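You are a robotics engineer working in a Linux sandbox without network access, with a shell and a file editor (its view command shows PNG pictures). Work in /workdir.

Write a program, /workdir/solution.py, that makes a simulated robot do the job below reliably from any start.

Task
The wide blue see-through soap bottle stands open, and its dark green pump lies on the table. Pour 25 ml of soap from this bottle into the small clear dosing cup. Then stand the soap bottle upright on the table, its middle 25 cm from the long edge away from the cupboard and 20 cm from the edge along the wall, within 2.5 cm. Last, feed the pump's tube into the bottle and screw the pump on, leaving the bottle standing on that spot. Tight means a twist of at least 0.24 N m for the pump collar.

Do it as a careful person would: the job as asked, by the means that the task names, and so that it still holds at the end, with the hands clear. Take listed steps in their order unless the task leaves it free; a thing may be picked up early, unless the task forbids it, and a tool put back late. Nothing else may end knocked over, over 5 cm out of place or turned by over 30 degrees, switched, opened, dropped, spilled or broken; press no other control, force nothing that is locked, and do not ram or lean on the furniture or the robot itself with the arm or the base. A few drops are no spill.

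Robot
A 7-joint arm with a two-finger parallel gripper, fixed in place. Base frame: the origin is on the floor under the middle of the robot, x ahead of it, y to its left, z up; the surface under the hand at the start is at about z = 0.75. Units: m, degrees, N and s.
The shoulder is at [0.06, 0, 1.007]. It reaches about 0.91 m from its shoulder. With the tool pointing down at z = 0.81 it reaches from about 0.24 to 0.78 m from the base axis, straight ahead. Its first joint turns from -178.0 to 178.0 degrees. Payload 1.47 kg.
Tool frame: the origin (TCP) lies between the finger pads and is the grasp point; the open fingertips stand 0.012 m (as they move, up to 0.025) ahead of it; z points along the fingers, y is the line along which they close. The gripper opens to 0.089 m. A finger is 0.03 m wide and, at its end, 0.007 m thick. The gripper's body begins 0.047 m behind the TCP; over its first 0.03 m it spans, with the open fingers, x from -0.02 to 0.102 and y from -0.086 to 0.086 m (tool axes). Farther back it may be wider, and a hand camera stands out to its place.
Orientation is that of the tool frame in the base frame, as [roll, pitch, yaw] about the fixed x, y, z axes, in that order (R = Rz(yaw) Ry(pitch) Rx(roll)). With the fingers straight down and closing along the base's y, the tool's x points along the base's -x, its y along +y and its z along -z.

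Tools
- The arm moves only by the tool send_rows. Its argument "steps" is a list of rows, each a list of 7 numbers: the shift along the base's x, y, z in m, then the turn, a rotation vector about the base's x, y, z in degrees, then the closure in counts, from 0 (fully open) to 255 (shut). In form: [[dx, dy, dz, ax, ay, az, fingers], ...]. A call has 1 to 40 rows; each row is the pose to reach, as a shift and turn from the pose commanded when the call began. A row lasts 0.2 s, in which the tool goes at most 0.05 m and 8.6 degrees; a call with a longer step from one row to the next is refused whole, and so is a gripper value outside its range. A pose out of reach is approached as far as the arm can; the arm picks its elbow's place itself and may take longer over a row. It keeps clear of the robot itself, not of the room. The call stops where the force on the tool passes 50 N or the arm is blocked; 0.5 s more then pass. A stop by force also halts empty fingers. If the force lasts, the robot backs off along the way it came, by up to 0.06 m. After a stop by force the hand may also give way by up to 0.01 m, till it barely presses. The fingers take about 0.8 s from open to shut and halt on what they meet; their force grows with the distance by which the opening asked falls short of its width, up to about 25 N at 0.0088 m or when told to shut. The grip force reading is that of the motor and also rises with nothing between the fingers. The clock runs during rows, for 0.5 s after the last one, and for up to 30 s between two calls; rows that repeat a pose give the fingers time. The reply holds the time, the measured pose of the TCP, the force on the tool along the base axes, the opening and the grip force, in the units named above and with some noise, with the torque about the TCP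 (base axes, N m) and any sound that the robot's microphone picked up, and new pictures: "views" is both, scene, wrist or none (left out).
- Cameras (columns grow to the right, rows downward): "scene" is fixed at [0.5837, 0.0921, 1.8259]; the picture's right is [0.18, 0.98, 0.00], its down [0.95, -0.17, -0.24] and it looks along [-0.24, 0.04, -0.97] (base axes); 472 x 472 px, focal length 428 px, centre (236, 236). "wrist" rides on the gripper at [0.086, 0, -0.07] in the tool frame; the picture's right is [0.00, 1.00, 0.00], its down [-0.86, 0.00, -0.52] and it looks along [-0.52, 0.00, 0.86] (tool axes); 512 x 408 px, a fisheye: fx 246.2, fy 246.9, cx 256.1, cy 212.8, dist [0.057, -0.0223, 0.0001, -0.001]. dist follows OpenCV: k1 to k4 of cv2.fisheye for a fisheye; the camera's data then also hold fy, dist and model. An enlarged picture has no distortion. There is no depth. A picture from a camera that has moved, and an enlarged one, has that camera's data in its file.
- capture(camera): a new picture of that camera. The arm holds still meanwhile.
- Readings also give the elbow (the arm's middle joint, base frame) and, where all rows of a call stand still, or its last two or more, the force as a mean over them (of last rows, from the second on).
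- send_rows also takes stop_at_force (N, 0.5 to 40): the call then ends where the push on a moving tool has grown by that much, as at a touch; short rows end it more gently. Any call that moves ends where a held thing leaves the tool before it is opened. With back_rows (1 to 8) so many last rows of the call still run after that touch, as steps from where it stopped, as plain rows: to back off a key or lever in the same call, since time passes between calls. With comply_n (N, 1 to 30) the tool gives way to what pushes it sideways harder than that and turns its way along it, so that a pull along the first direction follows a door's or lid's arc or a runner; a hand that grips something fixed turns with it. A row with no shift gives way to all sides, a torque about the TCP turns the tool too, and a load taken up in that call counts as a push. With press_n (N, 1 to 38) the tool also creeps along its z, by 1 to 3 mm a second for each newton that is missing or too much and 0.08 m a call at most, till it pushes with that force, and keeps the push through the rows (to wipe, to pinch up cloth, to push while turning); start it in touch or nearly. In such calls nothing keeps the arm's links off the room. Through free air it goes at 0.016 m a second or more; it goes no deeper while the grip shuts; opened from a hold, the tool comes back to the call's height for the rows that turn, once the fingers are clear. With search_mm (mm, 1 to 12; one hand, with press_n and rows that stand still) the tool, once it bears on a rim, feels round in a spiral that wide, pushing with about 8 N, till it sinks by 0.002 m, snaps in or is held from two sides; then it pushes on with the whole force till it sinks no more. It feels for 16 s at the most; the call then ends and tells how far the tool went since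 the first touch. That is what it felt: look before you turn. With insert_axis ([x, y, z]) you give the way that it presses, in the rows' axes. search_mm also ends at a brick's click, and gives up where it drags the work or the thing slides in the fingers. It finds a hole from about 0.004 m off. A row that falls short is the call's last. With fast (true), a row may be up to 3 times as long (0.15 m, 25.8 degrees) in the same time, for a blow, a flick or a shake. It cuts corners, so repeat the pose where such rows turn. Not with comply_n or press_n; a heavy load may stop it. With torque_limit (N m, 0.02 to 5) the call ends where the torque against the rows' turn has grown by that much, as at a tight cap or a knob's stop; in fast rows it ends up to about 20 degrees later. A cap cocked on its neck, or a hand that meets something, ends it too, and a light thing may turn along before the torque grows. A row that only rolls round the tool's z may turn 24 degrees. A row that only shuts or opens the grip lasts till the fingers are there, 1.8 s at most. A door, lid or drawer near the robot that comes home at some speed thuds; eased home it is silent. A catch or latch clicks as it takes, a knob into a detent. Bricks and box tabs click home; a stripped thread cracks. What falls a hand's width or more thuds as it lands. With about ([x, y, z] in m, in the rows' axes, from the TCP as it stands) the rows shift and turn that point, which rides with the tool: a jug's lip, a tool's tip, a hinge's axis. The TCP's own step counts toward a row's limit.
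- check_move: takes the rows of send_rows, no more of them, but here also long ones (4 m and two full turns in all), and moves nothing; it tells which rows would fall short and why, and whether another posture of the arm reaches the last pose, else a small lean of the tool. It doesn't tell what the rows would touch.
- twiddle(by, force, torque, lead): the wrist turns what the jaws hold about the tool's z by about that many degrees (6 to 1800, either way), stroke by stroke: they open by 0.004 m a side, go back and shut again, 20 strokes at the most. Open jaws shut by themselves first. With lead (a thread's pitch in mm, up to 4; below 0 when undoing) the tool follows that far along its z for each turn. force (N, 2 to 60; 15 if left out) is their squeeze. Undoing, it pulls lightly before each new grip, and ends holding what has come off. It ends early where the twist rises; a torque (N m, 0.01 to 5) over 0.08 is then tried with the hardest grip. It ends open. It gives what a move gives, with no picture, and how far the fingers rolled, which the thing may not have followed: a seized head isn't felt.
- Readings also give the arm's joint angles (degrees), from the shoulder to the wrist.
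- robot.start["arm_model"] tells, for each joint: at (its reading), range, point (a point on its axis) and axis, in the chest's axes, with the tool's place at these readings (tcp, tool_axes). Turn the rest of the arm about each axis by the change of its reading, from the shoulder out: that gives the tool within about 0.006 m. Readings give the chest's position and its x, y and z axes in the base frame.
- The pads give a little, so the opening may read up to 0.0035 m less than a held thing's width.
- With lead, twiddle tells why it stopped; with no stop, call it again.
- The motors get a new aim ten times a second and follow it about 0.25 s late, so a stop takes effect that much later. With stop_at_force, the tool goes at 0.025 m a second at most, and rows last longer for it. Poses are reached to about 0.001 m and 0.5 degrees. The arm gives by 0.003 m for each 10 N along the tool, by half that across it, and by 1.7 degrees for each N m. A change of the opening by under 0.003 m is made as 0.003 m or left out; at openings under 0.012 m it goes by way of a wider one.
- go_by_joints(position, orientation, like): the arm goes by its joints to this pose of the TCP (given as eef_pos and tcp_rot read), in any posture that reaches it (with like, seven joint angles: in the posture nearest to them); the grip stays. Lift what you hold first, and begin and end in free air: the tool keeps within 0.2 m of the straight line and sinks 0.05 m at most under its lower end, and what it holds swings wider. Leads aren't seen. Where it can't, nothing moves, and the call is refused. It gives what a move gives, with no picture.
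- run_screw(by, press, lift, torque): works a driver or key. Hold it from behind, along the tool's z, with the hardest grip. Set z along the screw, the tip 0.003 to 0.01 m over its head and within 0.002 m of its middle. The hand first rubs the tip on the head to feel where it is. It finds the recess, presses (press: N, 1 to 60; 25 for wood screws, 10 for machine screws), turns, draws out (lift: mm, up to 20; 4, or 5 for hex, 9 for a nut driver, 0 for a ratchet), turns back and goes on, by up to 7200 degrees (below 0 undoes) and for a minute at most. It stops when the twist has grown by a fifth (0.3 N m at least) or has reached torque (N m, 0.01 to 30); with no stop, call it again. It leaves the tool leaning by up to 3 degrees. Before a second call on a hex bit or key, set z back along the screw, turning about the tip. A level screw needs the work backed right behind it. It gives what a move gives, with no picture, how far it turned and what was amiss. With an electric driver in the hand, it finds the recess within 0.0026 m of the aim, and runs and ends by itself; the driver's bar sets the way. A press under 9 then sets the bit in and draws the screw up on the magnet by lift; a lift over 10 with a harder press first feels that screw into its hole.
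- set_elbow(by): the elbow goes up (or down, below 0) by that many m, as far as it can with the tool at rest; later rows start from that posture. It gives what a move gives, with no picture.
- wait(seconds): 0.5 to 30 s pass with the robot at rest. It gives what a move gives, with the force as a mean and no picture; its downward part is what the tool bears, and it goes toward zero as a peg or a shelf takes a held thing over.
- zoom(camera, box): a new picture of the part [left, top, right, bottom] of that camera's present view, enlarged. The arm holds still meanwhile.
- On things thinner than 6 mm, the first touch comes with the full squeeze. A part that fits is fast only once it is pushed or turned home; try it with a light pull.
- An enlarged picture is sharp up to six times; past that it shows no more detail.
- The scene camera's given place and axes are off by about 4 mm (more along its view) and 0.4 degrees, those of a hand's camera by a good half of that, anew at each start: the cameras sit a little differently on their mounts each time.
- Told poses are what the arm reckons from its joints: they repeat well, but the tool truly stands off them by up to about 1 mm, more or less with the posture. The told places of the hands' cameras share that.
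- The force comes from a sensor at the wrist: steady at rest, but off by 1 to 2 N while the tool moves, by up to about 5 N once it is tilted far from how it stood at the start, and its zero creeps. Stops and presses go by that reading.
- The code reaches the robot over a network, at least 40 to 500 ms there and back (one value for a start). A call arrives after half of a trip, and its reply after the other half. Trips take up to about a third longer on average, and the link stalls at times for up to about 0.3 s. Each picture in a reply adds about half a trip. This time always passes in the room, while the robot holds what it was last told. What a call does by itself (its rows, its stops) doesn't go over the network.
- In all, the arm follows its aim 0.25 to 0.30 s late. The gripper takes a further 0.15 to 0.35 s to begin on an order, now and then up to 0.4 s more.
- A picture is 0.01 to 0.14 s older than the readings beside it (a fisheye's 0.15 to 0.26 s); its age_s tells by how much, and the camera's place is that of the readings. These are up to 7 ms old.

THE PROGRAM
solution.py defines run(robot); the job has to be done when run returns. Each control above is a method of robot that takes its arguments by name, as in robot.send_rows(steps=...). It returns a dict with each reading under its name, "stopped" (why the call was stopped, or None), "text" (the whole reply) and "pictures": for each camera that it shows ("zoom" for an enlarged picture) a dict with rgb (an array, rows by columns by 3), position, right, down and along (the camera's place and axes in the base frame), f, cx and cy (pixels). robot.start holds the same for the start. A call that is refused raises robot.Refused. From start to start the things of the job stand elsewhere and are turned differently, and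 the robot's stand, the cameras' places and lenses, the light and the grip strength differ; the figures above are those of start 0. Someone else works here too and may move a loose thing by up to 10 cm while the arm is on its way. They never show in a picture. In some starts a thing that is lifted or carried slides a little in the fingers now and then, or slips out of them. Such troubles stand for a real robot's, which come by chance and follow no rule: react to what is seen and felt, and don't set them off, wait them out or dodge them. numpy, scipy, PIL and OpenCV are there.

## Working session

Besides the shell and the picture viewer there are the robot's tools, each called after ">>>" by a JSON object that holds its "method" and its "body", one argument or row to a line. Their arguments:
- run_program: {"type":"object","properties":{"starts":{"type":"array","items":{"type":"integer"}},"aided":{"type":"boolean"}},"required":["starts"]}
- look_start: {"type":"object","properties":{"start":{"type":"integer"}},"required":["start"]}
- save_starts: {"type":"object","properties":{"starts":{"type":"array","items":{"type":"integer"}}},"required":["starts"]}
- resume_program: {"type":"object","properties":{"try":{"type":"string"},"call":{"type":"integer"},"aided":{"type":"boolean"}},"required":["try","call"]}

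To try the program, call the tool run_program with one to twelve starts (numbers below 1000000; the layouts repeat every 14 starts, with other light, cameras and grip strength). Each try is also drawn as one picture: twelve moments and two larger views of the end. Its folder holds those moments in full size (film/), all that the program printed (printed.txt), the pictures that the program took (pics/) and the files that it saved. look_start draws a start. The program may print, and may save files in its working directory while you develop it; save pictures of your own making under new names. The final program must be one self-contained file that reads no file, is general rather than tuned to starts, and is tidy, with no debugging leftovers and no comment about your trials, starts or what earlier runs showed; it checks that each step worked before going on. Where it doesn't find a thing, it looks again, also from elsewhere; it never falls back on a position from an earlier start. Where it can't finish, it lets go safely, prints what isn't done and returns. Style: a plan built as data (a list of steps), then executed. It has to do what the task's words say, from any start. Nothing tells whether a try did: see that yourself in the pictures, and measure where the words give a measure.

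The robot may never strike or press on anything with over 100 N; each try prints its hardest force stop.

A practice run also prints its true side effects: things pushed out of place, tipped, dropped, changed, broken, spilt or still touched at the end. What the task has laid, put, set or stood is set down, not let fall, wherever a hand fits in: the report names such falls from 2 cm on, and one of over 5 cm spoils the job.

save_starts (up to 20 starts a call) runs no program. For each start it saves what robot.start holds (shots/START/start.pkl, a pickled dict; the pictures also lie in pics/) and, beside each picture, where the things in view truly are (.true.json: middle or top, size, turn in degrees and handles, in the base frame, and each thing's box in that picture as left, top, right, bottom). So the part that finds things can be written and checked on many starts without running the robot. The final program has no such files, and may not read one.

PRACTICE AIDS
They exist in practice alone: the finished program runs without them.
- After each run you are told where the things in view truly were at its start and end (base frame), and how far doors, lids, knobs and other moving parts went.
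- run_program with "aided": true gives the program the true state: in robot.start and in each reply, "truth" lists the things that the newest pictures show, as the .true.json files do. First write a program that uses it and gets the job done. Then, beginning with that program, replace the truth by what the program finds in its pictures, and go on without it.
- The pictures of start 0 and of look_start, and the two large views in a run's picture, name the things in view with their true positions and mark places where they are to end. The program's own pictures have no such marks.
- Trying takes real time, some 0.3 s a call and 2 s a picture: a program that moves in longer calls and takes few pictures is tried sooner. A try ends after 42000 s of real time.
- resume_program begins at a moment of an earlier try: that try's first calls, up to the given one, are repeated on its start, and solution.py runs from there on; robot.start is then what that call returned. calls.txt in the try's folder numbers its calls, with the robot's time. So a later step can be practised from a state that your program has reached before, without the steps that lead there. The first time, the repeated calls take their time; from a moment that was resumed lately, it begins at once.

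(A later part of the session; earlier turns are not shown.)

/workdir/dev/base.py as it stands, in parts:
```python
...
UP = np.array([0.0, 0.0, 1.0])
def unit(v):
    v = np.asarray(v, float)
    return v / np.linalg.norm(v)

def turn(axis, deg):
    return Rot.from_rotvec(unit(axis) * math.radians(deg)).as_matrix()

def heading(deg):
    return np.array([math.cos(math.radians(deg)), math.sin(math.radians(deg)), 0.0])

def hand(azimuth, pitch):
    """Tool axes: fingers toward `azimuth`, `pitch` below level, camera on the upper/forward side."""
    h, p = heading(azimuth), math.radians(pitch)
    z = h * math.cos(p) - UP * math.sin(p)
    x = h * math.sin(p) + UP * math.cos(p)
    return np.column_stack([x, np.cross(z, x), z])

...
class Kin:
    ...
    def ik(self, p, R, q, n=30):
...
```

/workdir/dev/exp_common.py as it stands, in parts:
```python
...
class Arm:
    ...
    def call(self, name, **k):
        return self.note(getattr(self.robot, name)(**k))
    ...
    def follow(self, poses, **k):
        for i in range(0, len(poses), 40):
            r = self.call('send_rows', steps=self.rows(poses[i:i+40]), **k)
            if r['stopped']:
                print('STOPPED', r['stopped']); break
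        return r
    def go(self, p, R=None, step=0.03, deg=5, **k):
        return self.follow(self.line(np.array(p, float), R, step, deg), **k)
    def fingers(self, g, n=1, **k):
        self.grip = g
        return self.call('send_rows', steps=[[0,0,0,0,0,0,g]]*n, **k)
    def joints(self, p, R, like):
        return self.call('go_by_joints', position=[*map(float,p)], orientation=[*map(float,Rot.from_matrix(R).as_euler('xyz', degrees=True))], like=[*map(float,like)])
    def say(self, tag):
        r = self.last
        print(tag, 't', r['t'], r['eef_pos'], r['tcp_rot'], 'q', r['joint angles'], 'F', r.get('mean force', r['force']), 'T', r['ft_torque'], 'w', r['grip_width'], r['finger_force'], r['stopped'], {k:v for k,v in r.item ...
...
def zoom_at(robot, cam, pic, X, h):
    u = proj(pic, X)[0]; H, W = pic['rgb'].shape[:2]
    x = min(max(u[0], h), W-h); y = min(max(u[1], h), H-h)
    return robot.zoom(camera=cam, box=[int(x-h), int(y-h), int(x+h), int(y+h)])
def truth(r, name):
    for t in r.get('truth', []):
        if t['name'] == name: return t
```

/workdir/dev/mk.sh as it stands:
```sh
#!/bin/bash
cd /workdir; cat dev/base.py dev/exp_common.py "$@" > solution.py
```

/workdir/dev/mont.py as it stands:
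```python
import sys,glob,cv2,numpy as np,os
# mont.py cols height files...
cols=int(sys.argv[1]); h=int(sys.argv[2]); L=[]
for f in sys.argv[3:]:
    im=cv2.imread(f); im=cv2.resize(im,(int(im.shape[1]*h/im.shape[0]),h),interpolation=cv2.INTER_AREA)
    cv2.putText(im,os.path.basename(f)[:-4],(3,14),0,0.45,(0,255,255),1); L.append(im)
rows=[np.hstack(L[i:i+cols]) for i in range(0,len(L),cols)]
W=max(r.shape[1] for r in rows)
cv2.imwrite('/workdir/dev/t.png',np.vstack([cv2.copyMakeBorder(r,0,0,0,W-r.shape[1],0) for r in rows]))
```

>>> {"method": "resume_program", "body": {
  "try": "runs/004_start2",
  "call": 14,
  "aided": true
}}

```text
start 2: the program ran to its end; ended at 84 s after 35 calls; force stops 0; side effects: soap bottle tipped; soap bottle is still touched; picture: runs/006_start2/film.png
truly, at the start (base frame, m): soap pump bottle middle [0.521, 0.189, 0.817], turned -136.0 degrees; dosing cup middle [0.529, 0.003, 0.774], turned 134.0 degrees; table top top [0.75, 0.025, 0.75], turned 0.0 degrees; jar lid middle [0.64, -0.15, 0.779], turned 0.0 degrees; travel jar middle [0.64, -0.15, 0.766], turned 0.0 degrees; soap pump middle [0.706, 0.201, 0.76], slid to -0.0 (shut 0.0, open 0.011); pump swivel middle [0.703, 0.222, 0.763], turned to -0.0 degrees (shut 0.0, open 360.0); pump collar middle [0.704, 0.289, 0.771], turned 0.0 degrees; bottle cap middle [0.65, -0.28, 0.831], turned -85.0 degrees
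truly, at the end (base frame, m): soap pump bottle middle [0.466, 0.003, 0.832], turned -146.0 degrees; dosing cup middle [0.529, 0.003, 0.774], turned 134.0 degrees; table top top [0.75, 0.025, 0.75], turned 0.0 degrees; jar lid middle [0.64, -0.15, 0.779], turned 0.0 degrees; travel jar middle [0.64, -0.15, 0.766], turned 0.0 degrees; soap pump middle [0.706, 0.201, 0.76], slid to -0.0 (shut 0.0, open 0.011); pump swivel middle [0.703, 0.222, 0.763], turned to -0.0 degrees (shut 0.0, open 360.0); sponge middle [0.77, -0.15, 0.766]; pump collar middle [0.704, 0.289, 0.771], turned 0.0 degrees
truly, parts that move: soap pump slides from 0 (shut) to 11 (open) mm: -0 at the start, -0 to -0 on the way, -0 at the end; pump swivel turns from 0 (shut) to 360 (open) degrees: -0 at the start, -0 to -0 on the way, -0 at the end
 -2.5] T [-0.11, 0.04, 0.04] w 0.0624 26.5 None {}
    [0.32, 0.76, -2.47]
80.0 t 65.3 [0.4719, 0.0025, 0.8215] [180.0, 25.1, 0.2] q [-19.9, 21.6, 21.8, 114.6, -7.4, 70.7, 6.1] F [0.1, 0.9, -2.5] T [-0.13, 0.01, 0.06] w 0.0624 26.6 None {}
    [0.27, 0.89, -2.47]
82.0 t 68.8 [0.472, 0.0034, 0.8236] [180.0, 26.7, 0.2] q [-19.5, 22.7, 21.7, 112.8, -7.4, 73.0, 6.3] F [0.1, 0.7, -2.4] T [-0.09, 0.0, 0.04] w 0.0624 26.8 None {}
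    [0.31, 0.56, -2.31]
84.0 t 72.2 [0.4724, 0.0022, 0.8259] [-180.0, 29.2, -0.3] q [-19.1, 24.6, 21.4, 109.9, -7.4, 76.6, 6.8] F [0.1, 0.6, -2.5] T [-0.09, 0.02, 0.04] w 0.0624 26.5 None {}
    [0.21, 0.69, -2.47]
86.0 t 75.7 [0.4723, 0.0037, 0.8274] [180.0, 31.1, 0.2] q [-18.6, 26.1, 21.3, 107.7, -7.7, 79.2, 6.8] F [0.4, 1.0, -2.4] T [-0.14, 0.05, 0.08] w 0.0624 26.3 None {}
    [0.3, 0.95, -2.34]
back t 80.9 [0.4755, 0.0029, 0.8426] [-179.9, -0.8, 0.0] q [-22.5, 0.6, 22.9, 139.1, -0.2, 39.4, 0.5] F [-0.2, -0.2, -1.7] T [0.02, -0.09, -0.01] w 0.0624 26.5 None {}
back t 83.7 [0.4755, 0.003, 0.8426] [-179.9, -0.8, 0.0] q [-22.5, 0.7, 22.9, 139.1, -0.2, 39.5, 0.5] F [-0.16, -0.19, -1.98] T [0.02, -0.08, -0.01] w 0.0624 26.2 None {}
[{'name': 'soap pump bottle', 'centre': [0.466, 0.003, 0.832], 'size': [0.065, 0.065, 0.134], 'yaw': -146.0, 'tilt': 54, 'foot_top_z': [0.758, 0.905]}, {'name': 'dosing cup', 'centre': [0.529, 0.003, 0.774], 'size': [0.049, 0.049, 0.048], 'yaw': 134.0, 'tilt': 0, 'foot_top_z': [0.75, 0.798]}, {'name': 'table top', 'top': [0.75, 0.025, 0.75], 'size': [0.89, 1.21], 'yaw': 0.0}, {'name': 'jar lid', 'centre': [0.64, -0.15, 0.779], 'size': [0.045, 0.044, 0.012], 'yaw': 0.0, 'tilt': 0, 'foot_top_z': [0.773, 0.785]}, {'name': 'travel jar', 'centre': [0.64, -0.15, 0.766], 'size': [0.043, 0.043, 0.032], 'yaw': 0.0, 'tilt': 0, 'foot_top_z': [0.75, 0.782]}, {'name': 'soap pump', 'centre': [0.706, 0.201, 0.76], 'handles': [[0.702, 0.189, 0.759]], 'moves': 'slides', 'axis': [0.02, 0.99, 0.11], 'now': -0.0, 'shut_open': [0.0, 0.011]}, {'name': 'pump swivel', 'centre': [0.703, 0.222, 0.763], 'moves': 'turns', 'axis': [-0.02, -0.99, -0.11], 'pivot': [0.703, 0.224, 0.763], 'now': -0.0, 'shut_open': [0.0, 360.0]}, {'name': 'sponge', 'centre': [0.77, -0.15, 0.766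], 'corners': [[0.753, -0.099, 0.753], [0.729, -0.186, 0.753], [0.787, -0.201, 0.753], [0.811, -0.114, 0.779]], 'top_z': 0.782}, {'name': 'pump collar', 'centre': [0.704, 0.289, 0.771], 'size': [0.028, 0.027, 0.129], 'yaw': 0.0, 'tilt': 97, 'foot_top_z': [0.747, 0.794]}]
```

```bash
cd /workdir; python3 dev/mont.py 4 380 $(ls runs/006_start2/pics/*.png | tail -n 16); cut -c1-200 runs/006_start2/printed.txt | grep '^ ' | tr '\n' ' '
```

```text
    [0.03, -0.08, -1.99]     [0.02, 0.1, -1.83]     [-0.06, 0.29, -2.05]     [0.19, 0.27, -2.05]     [0.09, 0.46, -2.27]     [0.21, 0.59, -2.39]     [0.36, 0.71, -2.09]     [0.2, 0.8, -2.06]     [0.18, 0.67, -2.25]     [0.16, 0.77, -2.3]     [0.32, 0.76, -2.47]     [0.27, 0.89, -2.47]     [0.31, 0.56, -2.31]     [0.21, 0.69, -2.47]     [0.3, 0.95, -2.34] 
```

View /workdir/dev/t.png

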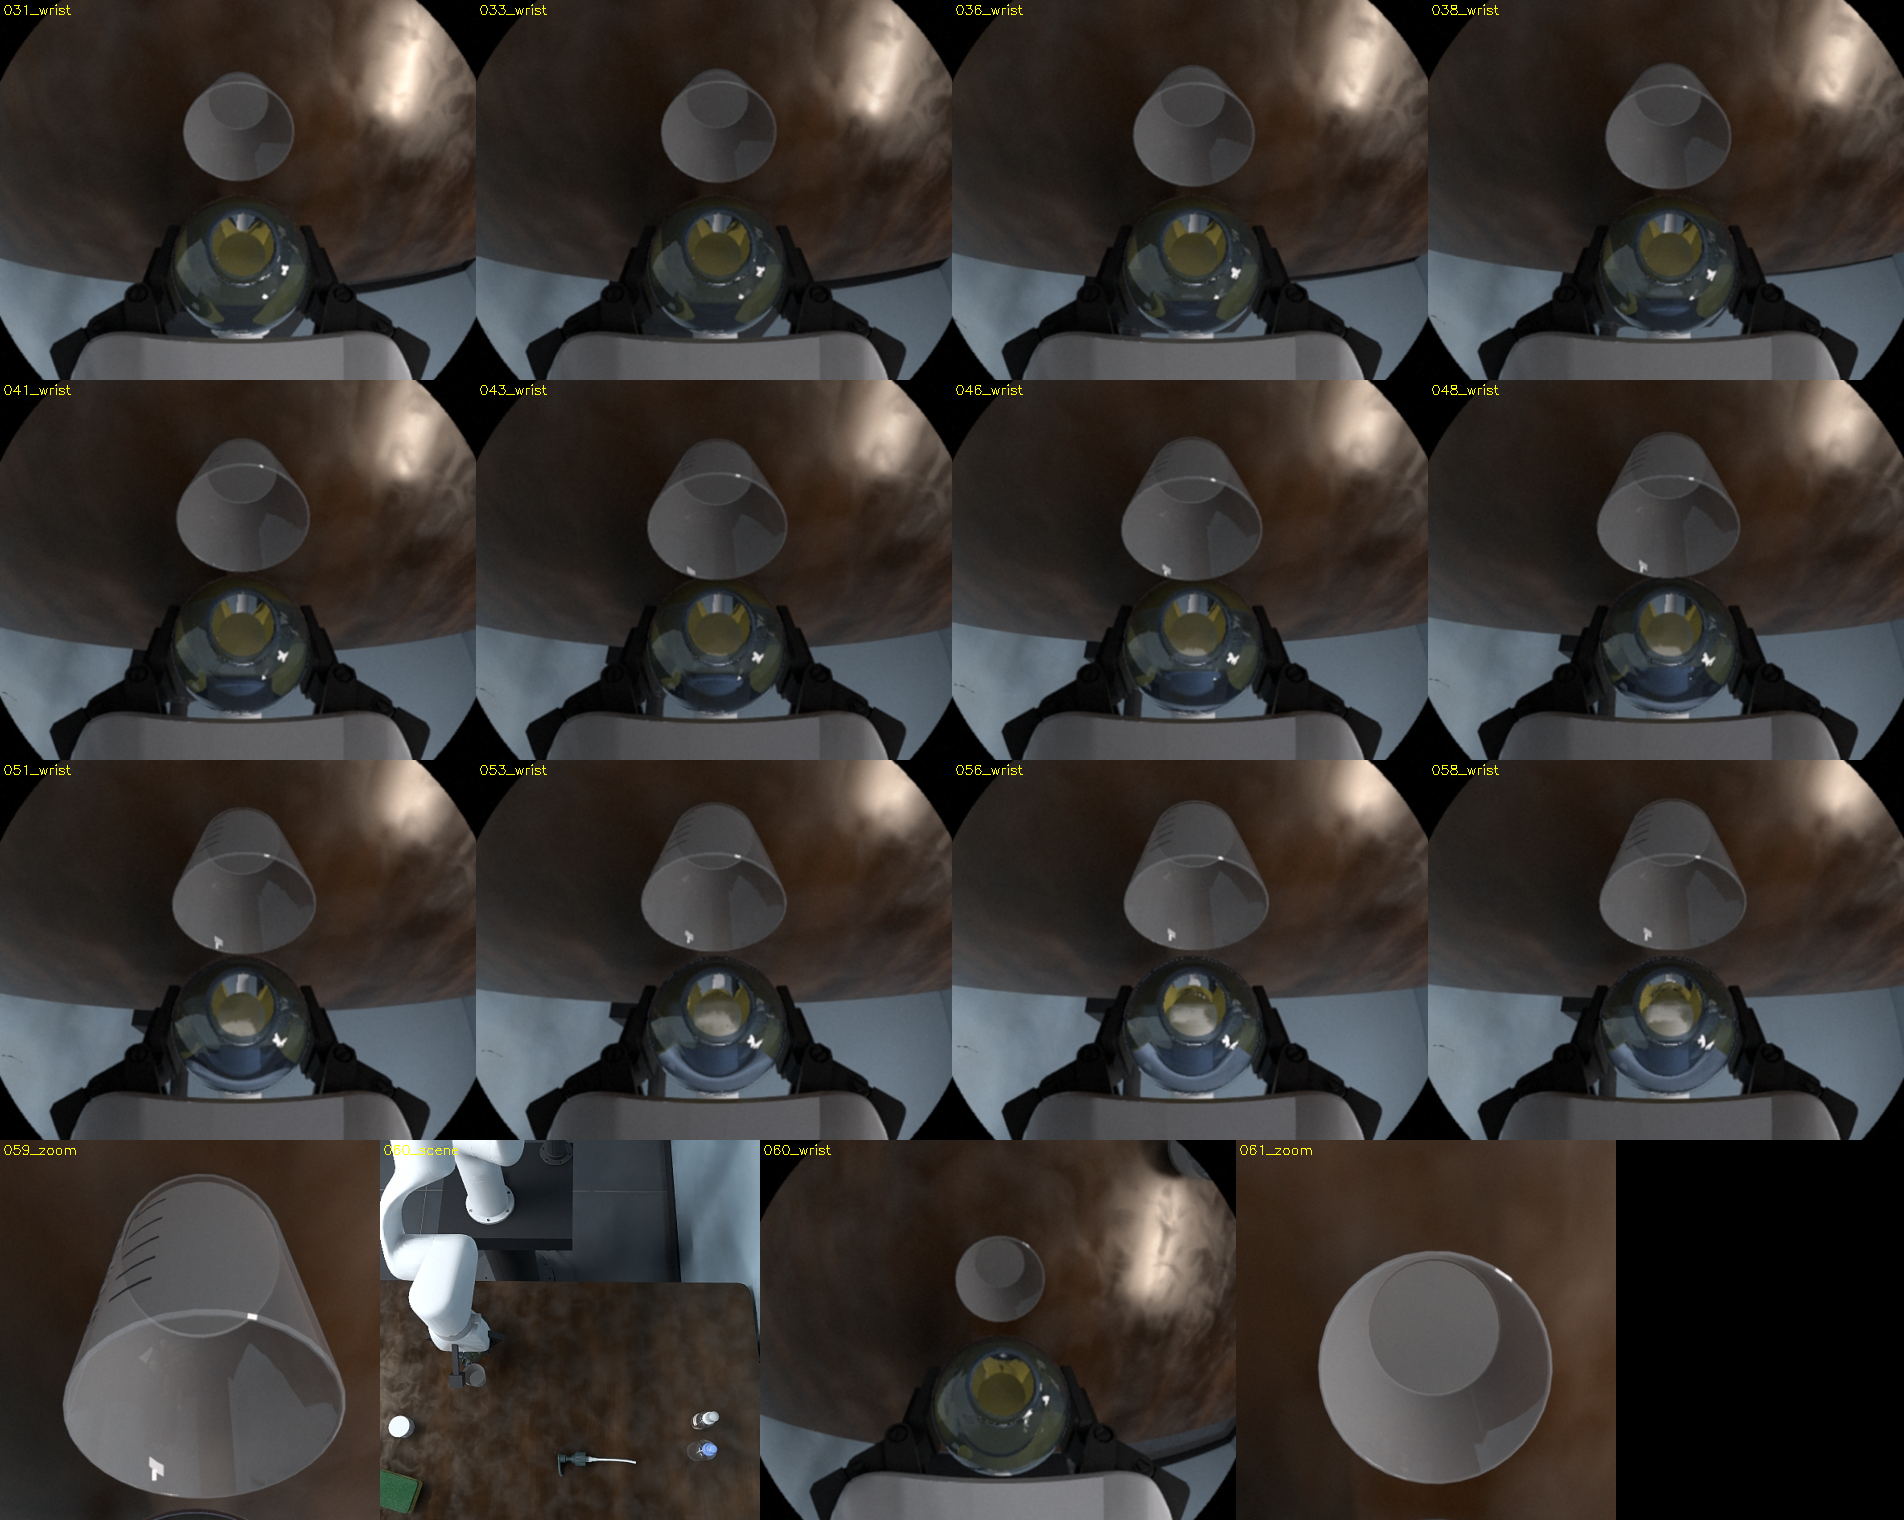

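```bash
cd /workdir; tail -7 runs/006_start2/calls.txt; cat > dev/e3.py <<'E'
def run(robot):
    A = Arm(robot); TH=35; az2=0
    R=hand(0,TH); lip = R.T @ (np.array([0.010,0,0.884-0.828-0.002]) + 0.004*R[:,2])
    c=np.array([0.529,0.003])
    def pose(t):
        Rr = hand(az2, TH+t)
        z = max(0.798+0.02, 0.765 + 0.134*math.cos(math.radians(t)) + 0.0225*math.sin(math.radians(t)))
        return np.array([c[0]-0.004, c[1], z]) - Rr@lip, Rr
    for t in np.arange(87.5,98.1,1.5):
        A.follow([pose(t)]); A.say(f'{t}')
        robot.zoom(camera='wrist',box=[126,40,386,300])
        A.call('wait', seconds=3)
        robot.zoom(camera='wrist',box=[126,40,386,300])
    r=A.call('capture',camera='wrist')
    A.follow([pose(t) for t in np.arange(94,80,-4)], views='wrist'); A.say('back')
    robot.zoom(camera='wrist',box=[126,40,386,300])
    A.follow([pose(t) for t in np.arange(78,50,-4)], views='both'); A.say('back')
    zoom_at(robot,'wrist',A.last['pictures']['wrist'],[*c,0.785],70)
    A.call('wait', seconds=2); A.say('back')
    print(A.last['truth'][:2])
E
dev/mk.sh dev/e3.py
```

```text
43 75.7 s send_rows
44 78.3 s wait
45 78.4 s capture
46 78.5 s zoom
47 80.9 s send_rows
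48 81.1 s zoom
49 83.7 s wait
```

>>> {"method": "resume_program", "body": {
  "try": "runs/006_start2",
  "call": 44,
  "aided": true
}}

```text
start 2: the program ran to its end; ended at 122 s after 38 calls; force stops 0; side effects: soap bottle tipped; soap bottle is still touched; picture: runs/007_start2/film.png
truly, at the start (base frame, m): soap pump bottle middle [0.521, 0.189, 0.817], turned -136.0 degrees; dosing cup middle [0.529, 0.003, 0.774], turned 134.0 degrees; table top top [0.75, 0.025, 0.75], turned 0.0 degrees; jar lid middle [0.64, -0.15, 0.779], turned 0.0 degrees; travel jar middle [0.64, -0.15, 0.766], turned 0.0 degrees; soap pump middle [0.706, 0.201, 0.76], slid to -0.0 (shut 0.0, open 0.011); pump swivel middle [0.703, 0.222, 0.763], turned to -0.0 degrees (shut 0.0, open 360.0); pump collar middle [0.704, 0.289, 0.771], turned 0.0 degrees; bottle cap middle [0.65, -0.28, 0.831], turned -85.0 degrees
truly, at the end (base frame, m): soap pump bottle middle [0.466, 0.003, 0.831], turned -147.0 degrees; dosing cup middle [0.529, 0.003, 0.774], turned 134.0 degrees; table top top [0.75, 0.025, 0.75], turned 0.0 degrees; jar lid middle [0.64, -0.15, 0.779], turned 0.0 degrees; travel jar middle [0.64, -0.15, 0.766], turned 0.0 degrees; soap pump middle [0.706, 0.201, 0.76], slid to -0.0 (shut 0.0, open 0.011); pump swivel middle [0.703, 0.222, 0.763], turned to -0.0 degrees (shut 0.0, open 360.0); sponge middle [0.77, -0.15, 0.766]; pump collar middle [0.704, 0.289, 0.771], turned 0.0 degrees
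truly, parts that move: soap pump slides from 0 (shut) to 11 (open) mm: -0 at the start, -0 to -0 on the way, -0 at the end; pump swivel turns from 0 (shut) to 360 (open) degrees: -0 at the start, -0 to -0 on the way, -0 at the end
87.5 t 79.1 [0.4726, 0.0029, 0.8288] [180.0, 32.6, 0.2] q [-18.3, 27.3, 21.2, 106.0, -7.8, 81.3, 6.8] F [0.1, 1.3, -2.5] T [-0.17, 0.05, 0.11] w 0.0624 25.8 None {}
89.0 t 83.8 [0.4731, 0.0028, 0.8306] [180.0, 34.0, -0.4] q [-18.0, 28.4, 20.9, 104.2, -7.7, 83.3, 7.2] F [0.4, 1.1, -2.6] T [-0.14, 0.07, 0.09] w 0.0624 26.9 None {}
90.5 t 88.4 [0.473, 0.0029, 0.8316] [180.0, 35.4, 0.2] q [-17.6, 29.6, 20.9, 102.6, -8.0, 85.3, 7.0] F [0.1, 1.1, -2.5] T [-0.14, 0.04, 0.09] w 0.0624 26.4 None {}
92.0 t 93.1 [0.4742, 0.0037, 0.8334] [179.9, 37.0, -0.4] q [-17.2, 31.0, 20.6, 100.4, -7.8, 87.6, 7.5] F [0.2, 1.3, -2.5] T [-0.17, 0.04, 0.11] w 0.0624 26.7 None {}
93.5 t 97.7 [0.4744, 0.0027, 0.8332] [-180.0, 38.4, 0.1] q [-16.8, 32.3, 20.5, 98.7, -8.1, 89.5, 7.3] F [0.4, 1.3, -2.3] T [-0.17, 0.07, 0.11] w 0.0624 26.1 None {}
95.0 t 102.4 [0.4743, 0.0028, 0.8355] [179.9, 39.8, 0.1] q [-16.5, 33.4, 20.4, 97.0, -8.1, 91.5, 7.4] F [0.3, 1.1, -2.4] T [-0.14, 0.08, 0.1] w 0.0624 26.4 None {}
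96.5 t 107.0 [0.4752, 0.003, 0.8375] [179.9, 41.3, 0.1] q [-16.1, 34.7, 20.2, 95.0, -8.2, 93.7, 7.5] F [0.2, 1.3, -2.3] T [-0.16, 0.06, 0.12] w 0.0624 26.6 None {}
98.0 t 111.7 [0.4759, 0.0029, 0.8385] [179.9, 43.2, -0.4] q [-15.7, 36.5, 19.9, 92.5, -8.0, 96.3, 7.8] F [0.7, 1.5, -2.3] T [-0.16, 0.15, 0.14] w 0.0624 26.5 None {}
back t 117.2 [0.472, 0.0031, 0.8244] [180.0, 27.0, 0.1] q [-19.0, 22.8, 21.2, 112.4, -7.3, 73.6, 6.3] F [0.4, 1.2, -2.0] T [-0.15, 0.06, 0.07] w 0.0624 26.6 None {}
back t 119.4 [0.4754, 0.0028, 0.8415] [-179.9, -1.0, 0.1] q [-22.0, 0.6, 22.4, 139.4, -0.3, 38.9, 0.6] F [-0.4, 0.3, -1.4] T [-0.04, -0.11, -0.01] w 0.0624 26.0 None {}
back t 122.2 [0.4752, 0.0031, 0.842] [-179.9, -1.0, 0.1] q [-22.0, 0.6, 22.4, 139.4, -0.2, 39.1, 0.5] F [-0.36, 0.17, -1.49] T [-0.03, -0.09, -0.01] w 0.0624 26.6 None {}
[{'name': 'soap pump bottle', 'centre': [0.466, 0.003, 0.831], 'size': [0.065, 0.065, 0.134], 'yaw': -147.0, 'tilt': 54, 'foot_top_z': [0.758, 0.904]}, {'name': 'dosing cup', 'centre': [0.529, 0.003, 0.774], 'size': [0.049, 0.049, 0.048], 'yaw': 134.0, 'tilt': 0, 'foot_top_z': [0.75, 0.798]}]
```

```bash
cd /workdir; python3 dev/mont.py 6 310 $(ls runs/007_start2/pics/*zoom.png | tail -n 18)
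```

```text
(no output)
```

View /workdir/dev/t.png

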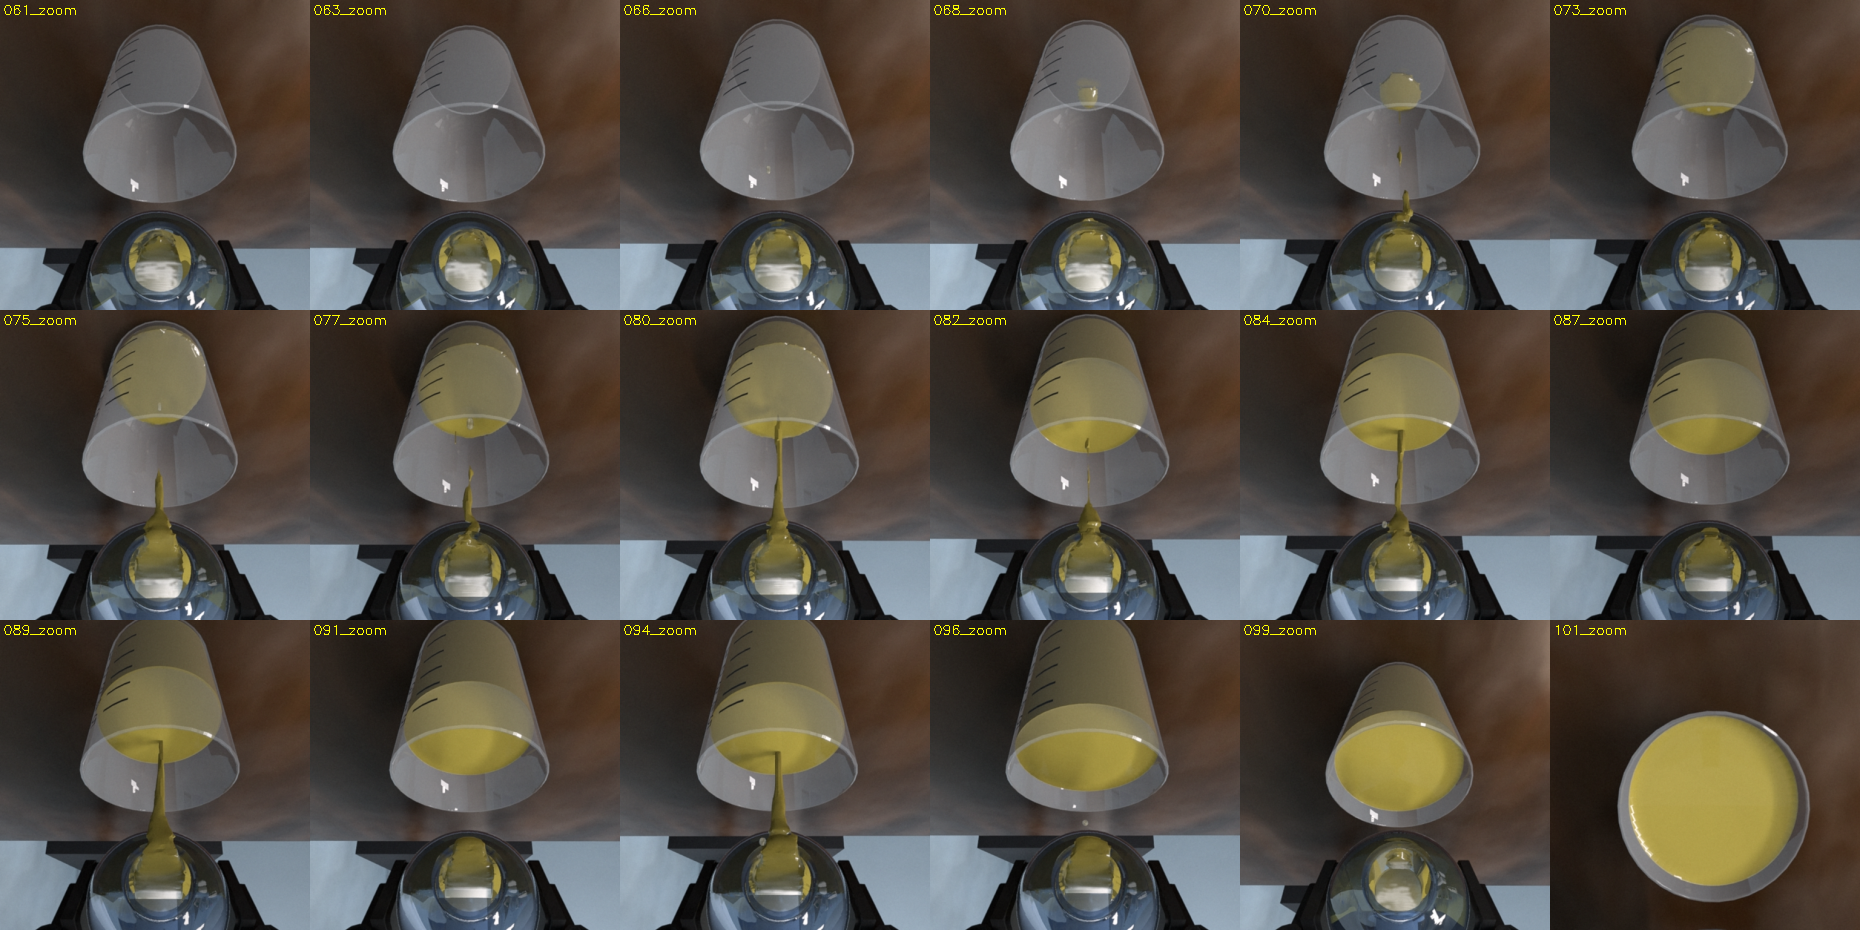

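```bash
cd /workdir; tail -2 runs/007_start2/calls.txt; cat >> dev/exp_common.py <<'E'
def best_ik(K, p, R, ref=None, n=60, seed=0):
    rng = np.random.default_rng(seed); out = []
    a0 = math.degrees(math.atan2(p[1], p[0]-0.06))
    for i in range(n):
        s = np.array([a0, 20, 0, 100, 0, 30, 0]) + rng.uniform(-1,1,7)*[25,20,20,40,90,70,170]
        q = K.ik(p, R, s, 60)
        if q is None: continue
        m = np.minimum(q-K.lim[:,0], K.lim[:,1]-q).min()
        out.append((abs(q[2])/30 + max(0,25-m)/5 + (0 if ref is None else np.abs(q-ref).sum()/200), q))
    return min(out, key=lambda o:o[0])[1] if out else None
def pumpinfo(r):
    for n in ('pump collar','pump swivel','soap pump','soap pump bottle'):
        t = truth(r,n)
        if t: print('    ', {k:v for k,v in t.items() if k in ('name','centre','tilt','yaw','axis','pivot','now')})
E
cat > dev/e4.py <<'E'
def run(robot):
    A = Arm(robot); K = Kin(pickle.load(open('/workdir/shots/2/start.pkl','rb'))) if 'arm_model' not in robot.start else Kin(robot.start); TH=35
    A.go(A.p+[-0.03,0,0.09], hand(0,TH+30)); A.go(A.p+[0,0.03,0.0], hand(10,TH)); A.say('up')
    az=44; R=hand(az,TH); g=np.array([0.53,0.45,0.828])-0.004*R[:,2]
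    A.go(g+0.07*UP,R); A.go(g+0.012*UP); A.say('over')
    A.go(g-0.01*UP, stop_at_force=4); A.say('down')
    A.fingers(0); A.say('open'); pumpinfo(A.last)
    A.go(A.p-0.08*heading(az)+0.02*UP, views='wrist'); A.say('back'); pumpinfo(A.last)
    zoom_at(robot,'wrist',A.last['pictures']['wrist'],[0.53,0.45,0.83],110)
    A.go(A.p+0.15*UP)
    # look at the cup's marks, camera low and under the hand
    c=np.array([0.529,0.003,0.775])
    for az in (50,):
        R=hand(az,45)@turn([0,0,1],180); p=c-0.03*heading(az)+0.05*UP
        q=best_ik(K,p+0.12*UP,R); print(q)
        A.joints(p+0.12*UP,R,q); A.go(p,views='wrist'); A.say('cup')
        zoom_at(robot,'wrist',A.last['pictures']['wrist'],c,65)
        A.go(p+0.15*UP)
    a=35; R=hand(90,90-a); col=np.array([0.7034,0.237,0.765])
    p=col+np.array([0,-0.005,0.0145]); q=best_ik(K,p-0.12*R[:,2],R); print(q)
    A.joints(p-0.12*R[:,2],R,q); A.say('pre'); r=A.call('capture',camera='wrist')
    zoom_at(robot,'wrist',r['pictures']['wrist'],col+[0,0.03,0],120)
    A.fingers(110); A.say('half')
    A.go(p-0.02*R[:,2]); A.go(p, stop_at_force=8, views='wrist'); A.say('at')
    A.fingers(255, views='wrist'); A.say('shut'); pumpinfo(A.last)
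    A.go(p+0.2*UP, views='both'); A.say('lift'); pumpinfo(A.last)
    robot.zoom(camera='wrist',box=[106,30,406,330])
import pickle
E
dev/mk.sh dev/e4.py
```

```text
81 119.6 s zoom
82 122.2 s wait
```

>>> {"method": "resume_program", "body": {
  "try": "runs/007_start2",
  "call": 82,
  "aided": true
}}

```text
start 2: the program ran to its end; ended at 161 s after 22 calls; force stops 0; side effects: soap bottle/cap is still touched; picture: runs/008_start2/film.png
truly, at the start (base frame, m): soap pump bottle middle [0.521, 0.189, 0.817], turned -136.0 degrees; dosing cup middle [0.529, 0.003, 0.774], turned 134.0 degrees; table top top [0.75, 0.025, 0.75], turned 0.0 degrees; jar lid middle [0.64, -0.15, 0.779], turned 0.0 degrees; travel jar middle [0.64, -0.15, 0.766], turned 0.0 degrees; soap pump middle [0.706, 0.201, 0.76], slid to -0.0 (shut 0.0, open 0.011); pump swivel middle [0.703, 0.222, 0.763], turned to -0.0 degrees (shut 0.0, open 360.0); pump collar middle [0.704, 0.289, 0.771], turned 0.0 degrees; bottle cap middle [0.65, -0.28, 0.831], turned -85.0 degrees
truly, at the end (base frame, m): soap pump bottle middle [0.53, 0.449, 0.817], turned -115.0 degrees; table top top [0.75, 0.025, 0.75], turned 0.0 degrees; pump swivel middle [0.703, 0.221, 0.963], turned to -0.0 degrees (shut 0.0, open 360.0); pump collar middle [0.704, 0.288, 0.97], turned 1.0 degrees; soap pump middle [0.707, 0.201, 0.96], slid to -0.0 (shut 0.0, open 0.011); blue spray button middle [0.685, 0.486, 0.874], slid to -0.0 (shut 0.0, open 0.005); spray top middle [0.685, 0.486, 0.811], turned 20.0 degrees; white spray button middle [0.623, 0.496, 0.859], slid to -0.0 (shut 0.0, open 0.005); spray hood middle [0.623, 0.496, 0.856], turned -25.0 degrees; spray top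 middle [0.623, 0.496, 0.803], turned -25.0 degrees; tall spray bottle middle [0.685, 0.486, 0.803], turned 20.0 degrees; slim spray bottle middle [0.623, 0.496, 0.795], turned -25.0 degrees; jar lid middle [0.64, -0.15, 0.779], turned 0.0 degrees; sponge middle [0.77, -0.15, 0.766]; travel jar middle [0.64, -0.15, 0.766], turned 0.0 degrees
truly, parts that move: soap pump slides from 0 (shut) to 11 (open) mm: -0 at the start, -0 to -0 on the way, -0 at the end; pump swivel turns from 0 (shut) to 360 (open) degrees: -0 at the start, -0 to -0 on the way, -0 at the end; white spray button slides from 0 (shut) to 5 (open) mm: -0 at the start, -0 to -0 on the way, -0 at the end; blue spray button slides from 0 (shut) to 5 (open) mm: -0 at the start, -0 to -0 on the way, -0 at the end
7, 26.5, -16.6, 142.2, -7.5, -43.5, 10.7] F [-0.2, 0.1, -0.4] T [0.03, -0.05, -0.02] w 0.0888 0.0 None {}
     {'name': 'pump collar', 'centre': [0.704, 0.289, 0.771], 'yaw': 0.0, 'tilt': 97}
     {'name': 'pump swivel', 'centre': [0.703, 0.222, 0.763], 'axis': [-0.02, -0.99, -0.11], 'pivot': [0.703, 0.224, 0.763], 'now': -0.0}
     {'name': 'soap pump', 'centre': [0.706, 0.201, 0.76], 'axis': [0.02, 0.99, 0.11], 'now': -0.0}
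     {'name': 'soap pump bottle', 'centre': [0.53, 0.449, 0.817], 'yaw': -115.0, 'tilt': 0}
[-18.7599 -10.1068   1.1002 141.1204  61.5533  48.2953  69.4046]
cup t 144.6 [0.5099, -0.0198, 0.8243] [-180.0, 45.2, -129.8] q [-16.1, 7.6, 0.4, 141.6, 80.1, 41.0, 45.4] F [-0.4, 0.4, -0.1] T [-0.03, -0.05, -0.05] w 0.0888 0.1 None {}
[   4.0259   41.7753   -0.3877   77.3965   39.6592   64.4877 -105.0605]
pre t 151.5 [0.7036, 0.1632, 0.8777] [179.8, -35.1, 90.1] q [3.7, 41.7, 0.1, 77.7, 39.5, 64.1, -105.1] F [0.1, 1.6, -0.2] T [-0.17, 0.0, 0.01] w 0.0888 0.0 None {}
half t 153.2 [0.7035, 0.1631, 0.8776] [179.8, -35.1, 90.0] q [3.7, 41.6, 0.1, 77.7, 39.5, 64.1, -105.1] F [0.02, 1.68, -0.27] T [-0.19, -0.01, 0.01] w 0.0508 0.1 None {}
at t 156.2 [0.7033, 0.2318, 0.7801] [179.8, -35.1, 90.0] q [8.4, 52.0, 3.5, 76.5, 41.4, 52.4, -105.8] F [-0.2, 1.6, -0.1] T [-0.18, -0.03, -0.02] w 0.0508 0.1 None {}
shut t 157.9 [0.704, 0.232, 0.7796] [179.8, -35.1, 90.0] q [8.4, 52.2, 3.5, 76.3, 41.4, 52.4, -105.7] F [-0.07, 1.45, -0.06] T [-0.18, -0.03, -0.01] w 0.0271 28.1 None {}
     {'name': 'pump collar', 'centre': [0.705, 0.289, 0.77], 'yaw': 1.0, 'tilt': 96}
     {'name': 'pump swivel', 'centre': [0.704, 0.221, 0.763], 'axis': [-0.01, -0.99, -0.11], 'pivot': [0.704, 0.224, 0.763], 'now': -0.0}
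     {'name': 'soap pump', 'centre': [0.708, 0.201, 0.76], 'axis': [0.01, 0.99, 0.11], 'now': -0.0}
     {'name': 'soap pump bottle', 'centre': [0.53, 0.449, 0.817], 'yaw': -115.0, 'tilt': 0}
lift t 160.5 [0.7034, 0.2313, 0.9797] [179.8, -35.1, 90.0] q [8.8, 38.5, 0.7, 67.7, 36.3, 71.2, -91.9] F [-0.2, 1.6, -0.7] T [-0.15, -0.02, -0.01] w 0.0271 28.2 None {}
     {'name': 'pump collar', 'centre': [0.704, 0.288, 0.971], 'yaw': 1.0, 'tilt': 96}
     {'name': 'pump swivel', 'centre': [0.703, 0.221, 0.963], 'axis': [-0.01, -0.99, -0.11], 'pivot': [0.703, 0.224, 0.964], 'now': -0.0}
     {'name': 'soap pump', 'centre': [0.707, 0.2, 0.96], 'axis': [0.01, 0.99, 0.11], 'now': -0.0}
     {'name': 'soap pump bottle', 'centre': [0.53, 0.449, 0.817], 'yaw': -115.0, 'tilt': 0}
```

```bash
cd /workdir; cut -c1-220 runs/008_start2/printed.txt | grep -v '^ ' | head -5; python3 dev/mont.py 4 440 $(ls runs/008_start2/pics/*.png | tail -n 11)
```

```text
up t 127.0 [0.4454, 0.0328, 0.9313] [179.6, -54.9, 10.0] q [40.3, -27.3, -32.2, 178.9, 17.5, -32.5, -26.0] F [-0.9, -1.8, -1.6] T [0.16, -0.1, 0.21] w 0.0624 25.9 None {}
over t 133.3 [0.5277, 0.4472, 0.8429] [179.9, -55.1, 44.1] q [54.6, 36.0, -14.7, 124.6, -10.4, -35.6, 14.7] F [-0.5, 0.2, -1.5] T [-0.01, -0.06, -0.06] w 0.0624 26.1 None {}
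STOPPED stopped in row 2: the force on the tool changed by as much as was asked; the commanded pose now lies on the row's line, as far along as the tool got
down t 134.8 [0.5278, 0.4474, 0.8313] [179.9, -55.2, 44.1] q [54.5, 37.9, -14.5, 124.0, -9.8, -37.0, 14.5] F [-0.2, -0.1, 0.2] T [0.06, -0.08, -0.02] w 0.0624 26.5 stopped in row 2: the force on the tool changed by as mu
open t 136.0 [0.5278, 0.4474, 0.8313] [179.9, -55.2, 44.1] q [54.5, 37.9, -14.5, 124.0, -9.8, -37.0, 14.5] F [-0.22, -0.07, -0.2] T [0.02, -0.06, -0.02] w 0.0888 0.2 None {}
```

View /workdir/dev/t.png

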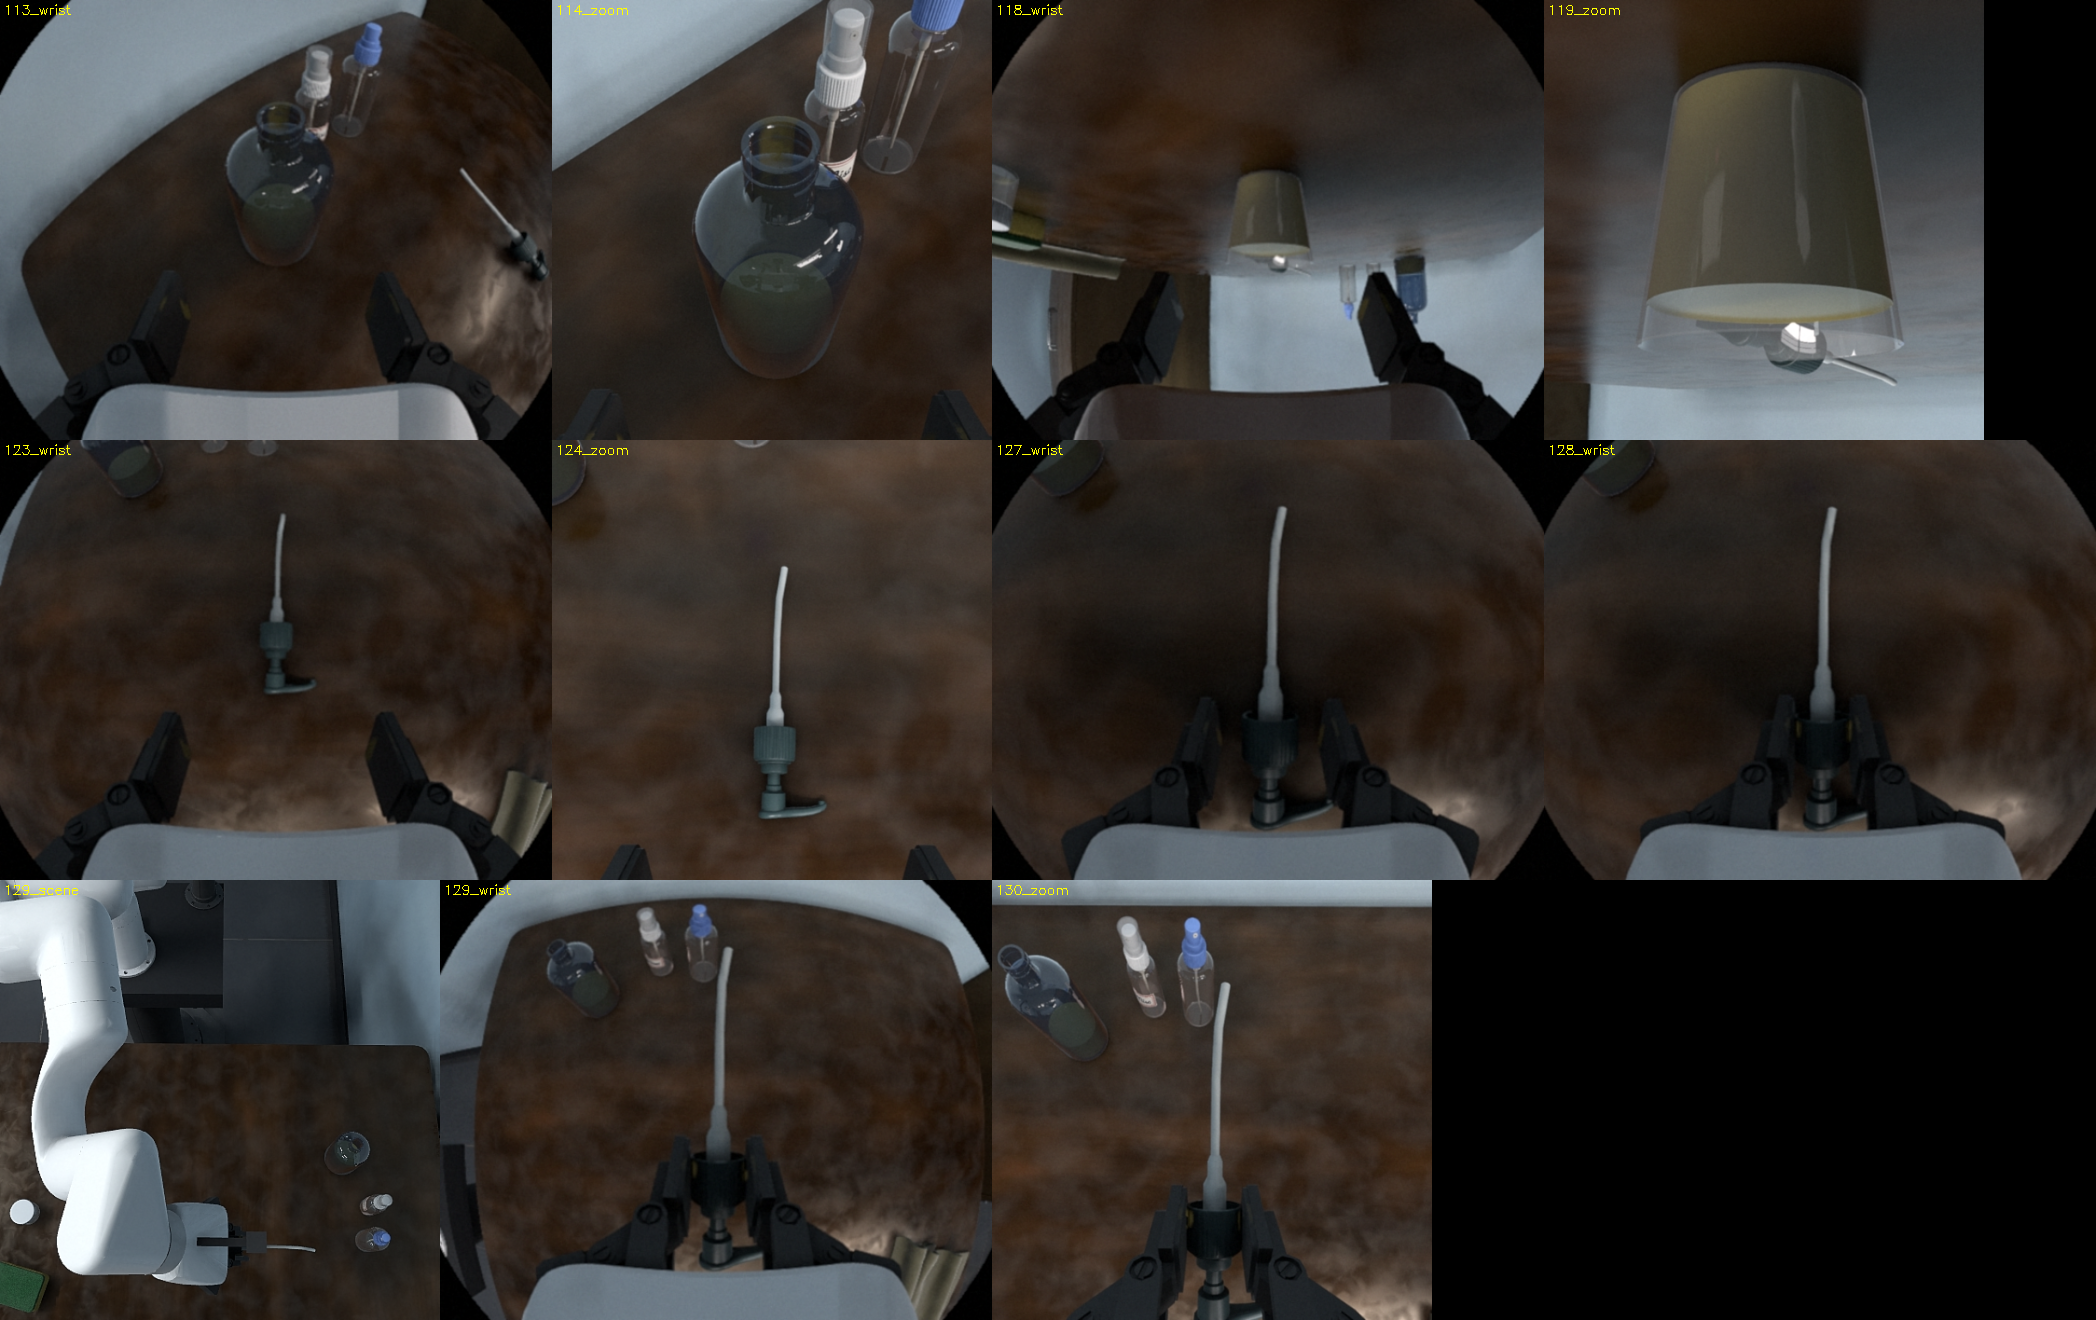

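```bash
cd /workdir; tail -1 runs/008_start2/calls.txt; cat > dev/e5.py <<'E'
import pickle
def run(robot):
    A = Arm(robot); K = Kin(robot.start) if 'arm_model' in robot.start else Kin(pickle.load(open('/workdir/shots/2/start.pkl','rb')))
    sc=pickle.load(open('/workdir/shots/2/start.pkl','rb'))['pictures']['scene']
    t=A.R.T@unit([0.012,0.994,0.107]); piv=A.R.T@(np.array([0.7033,0.224,0.9638])-A.p); print(t,piv)
    b=np.array([0.5302,0.4492,0.884])
    az=75
    R=hand(az,29)@turn([0,0,1],180)
    v=R@t; R=Rot.from_rotvec(np.cross(v,-UP)).as_matrix()@R; print(R@t)
    at=lambda s,off=np.zeros(3): b+off+UP*s-R@piv     # pivot s above the mouth
    q=best_ik(K,at(0.17),R,A.q); print(q)
    A.go(A.p+[-0.05,0,0.08])
    A.joints(at(0.19),R,q); A.say('above'); pumpinfo(A.last)
    A.go(at(0.145),R,views='both'); A.say('tip'); pumpinfo(A.last)
    robot.zoom(camera='wrist',box=[106,0,406,300])
    zoom_at(robot,'scene',sc,b+0.04*UP,50)
    for s in (0.12,0.08,0.05,0.035):
        A.go(at(s),R,stop_at_force=3,views='wrist'); A.say(f'{s}'); pumpinfo(A.last)
    robot.zoom(camera='wrist',box=[176,170,336,330])
    A.go(at(0.005),R,stop_at_force=4,views='wrist'); A.say(f'seat'); pumpinfo(A.last)
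    robot.zoom(camera='wrist',box=[176,170,336,330])
    A.fingers(100,views='wrist'); A.say('open'); pumpinfo(A.last)
    A.go(A.p-0.06*R[:,2],views='wrist'); pumpinfo(A.last)
    zoom_at(robot,'wrist',A.last['pictures']['wrist'],b,70)
E
dev/mk.sh dev/e5.py
```

```text
104 160.7 s zoom
```

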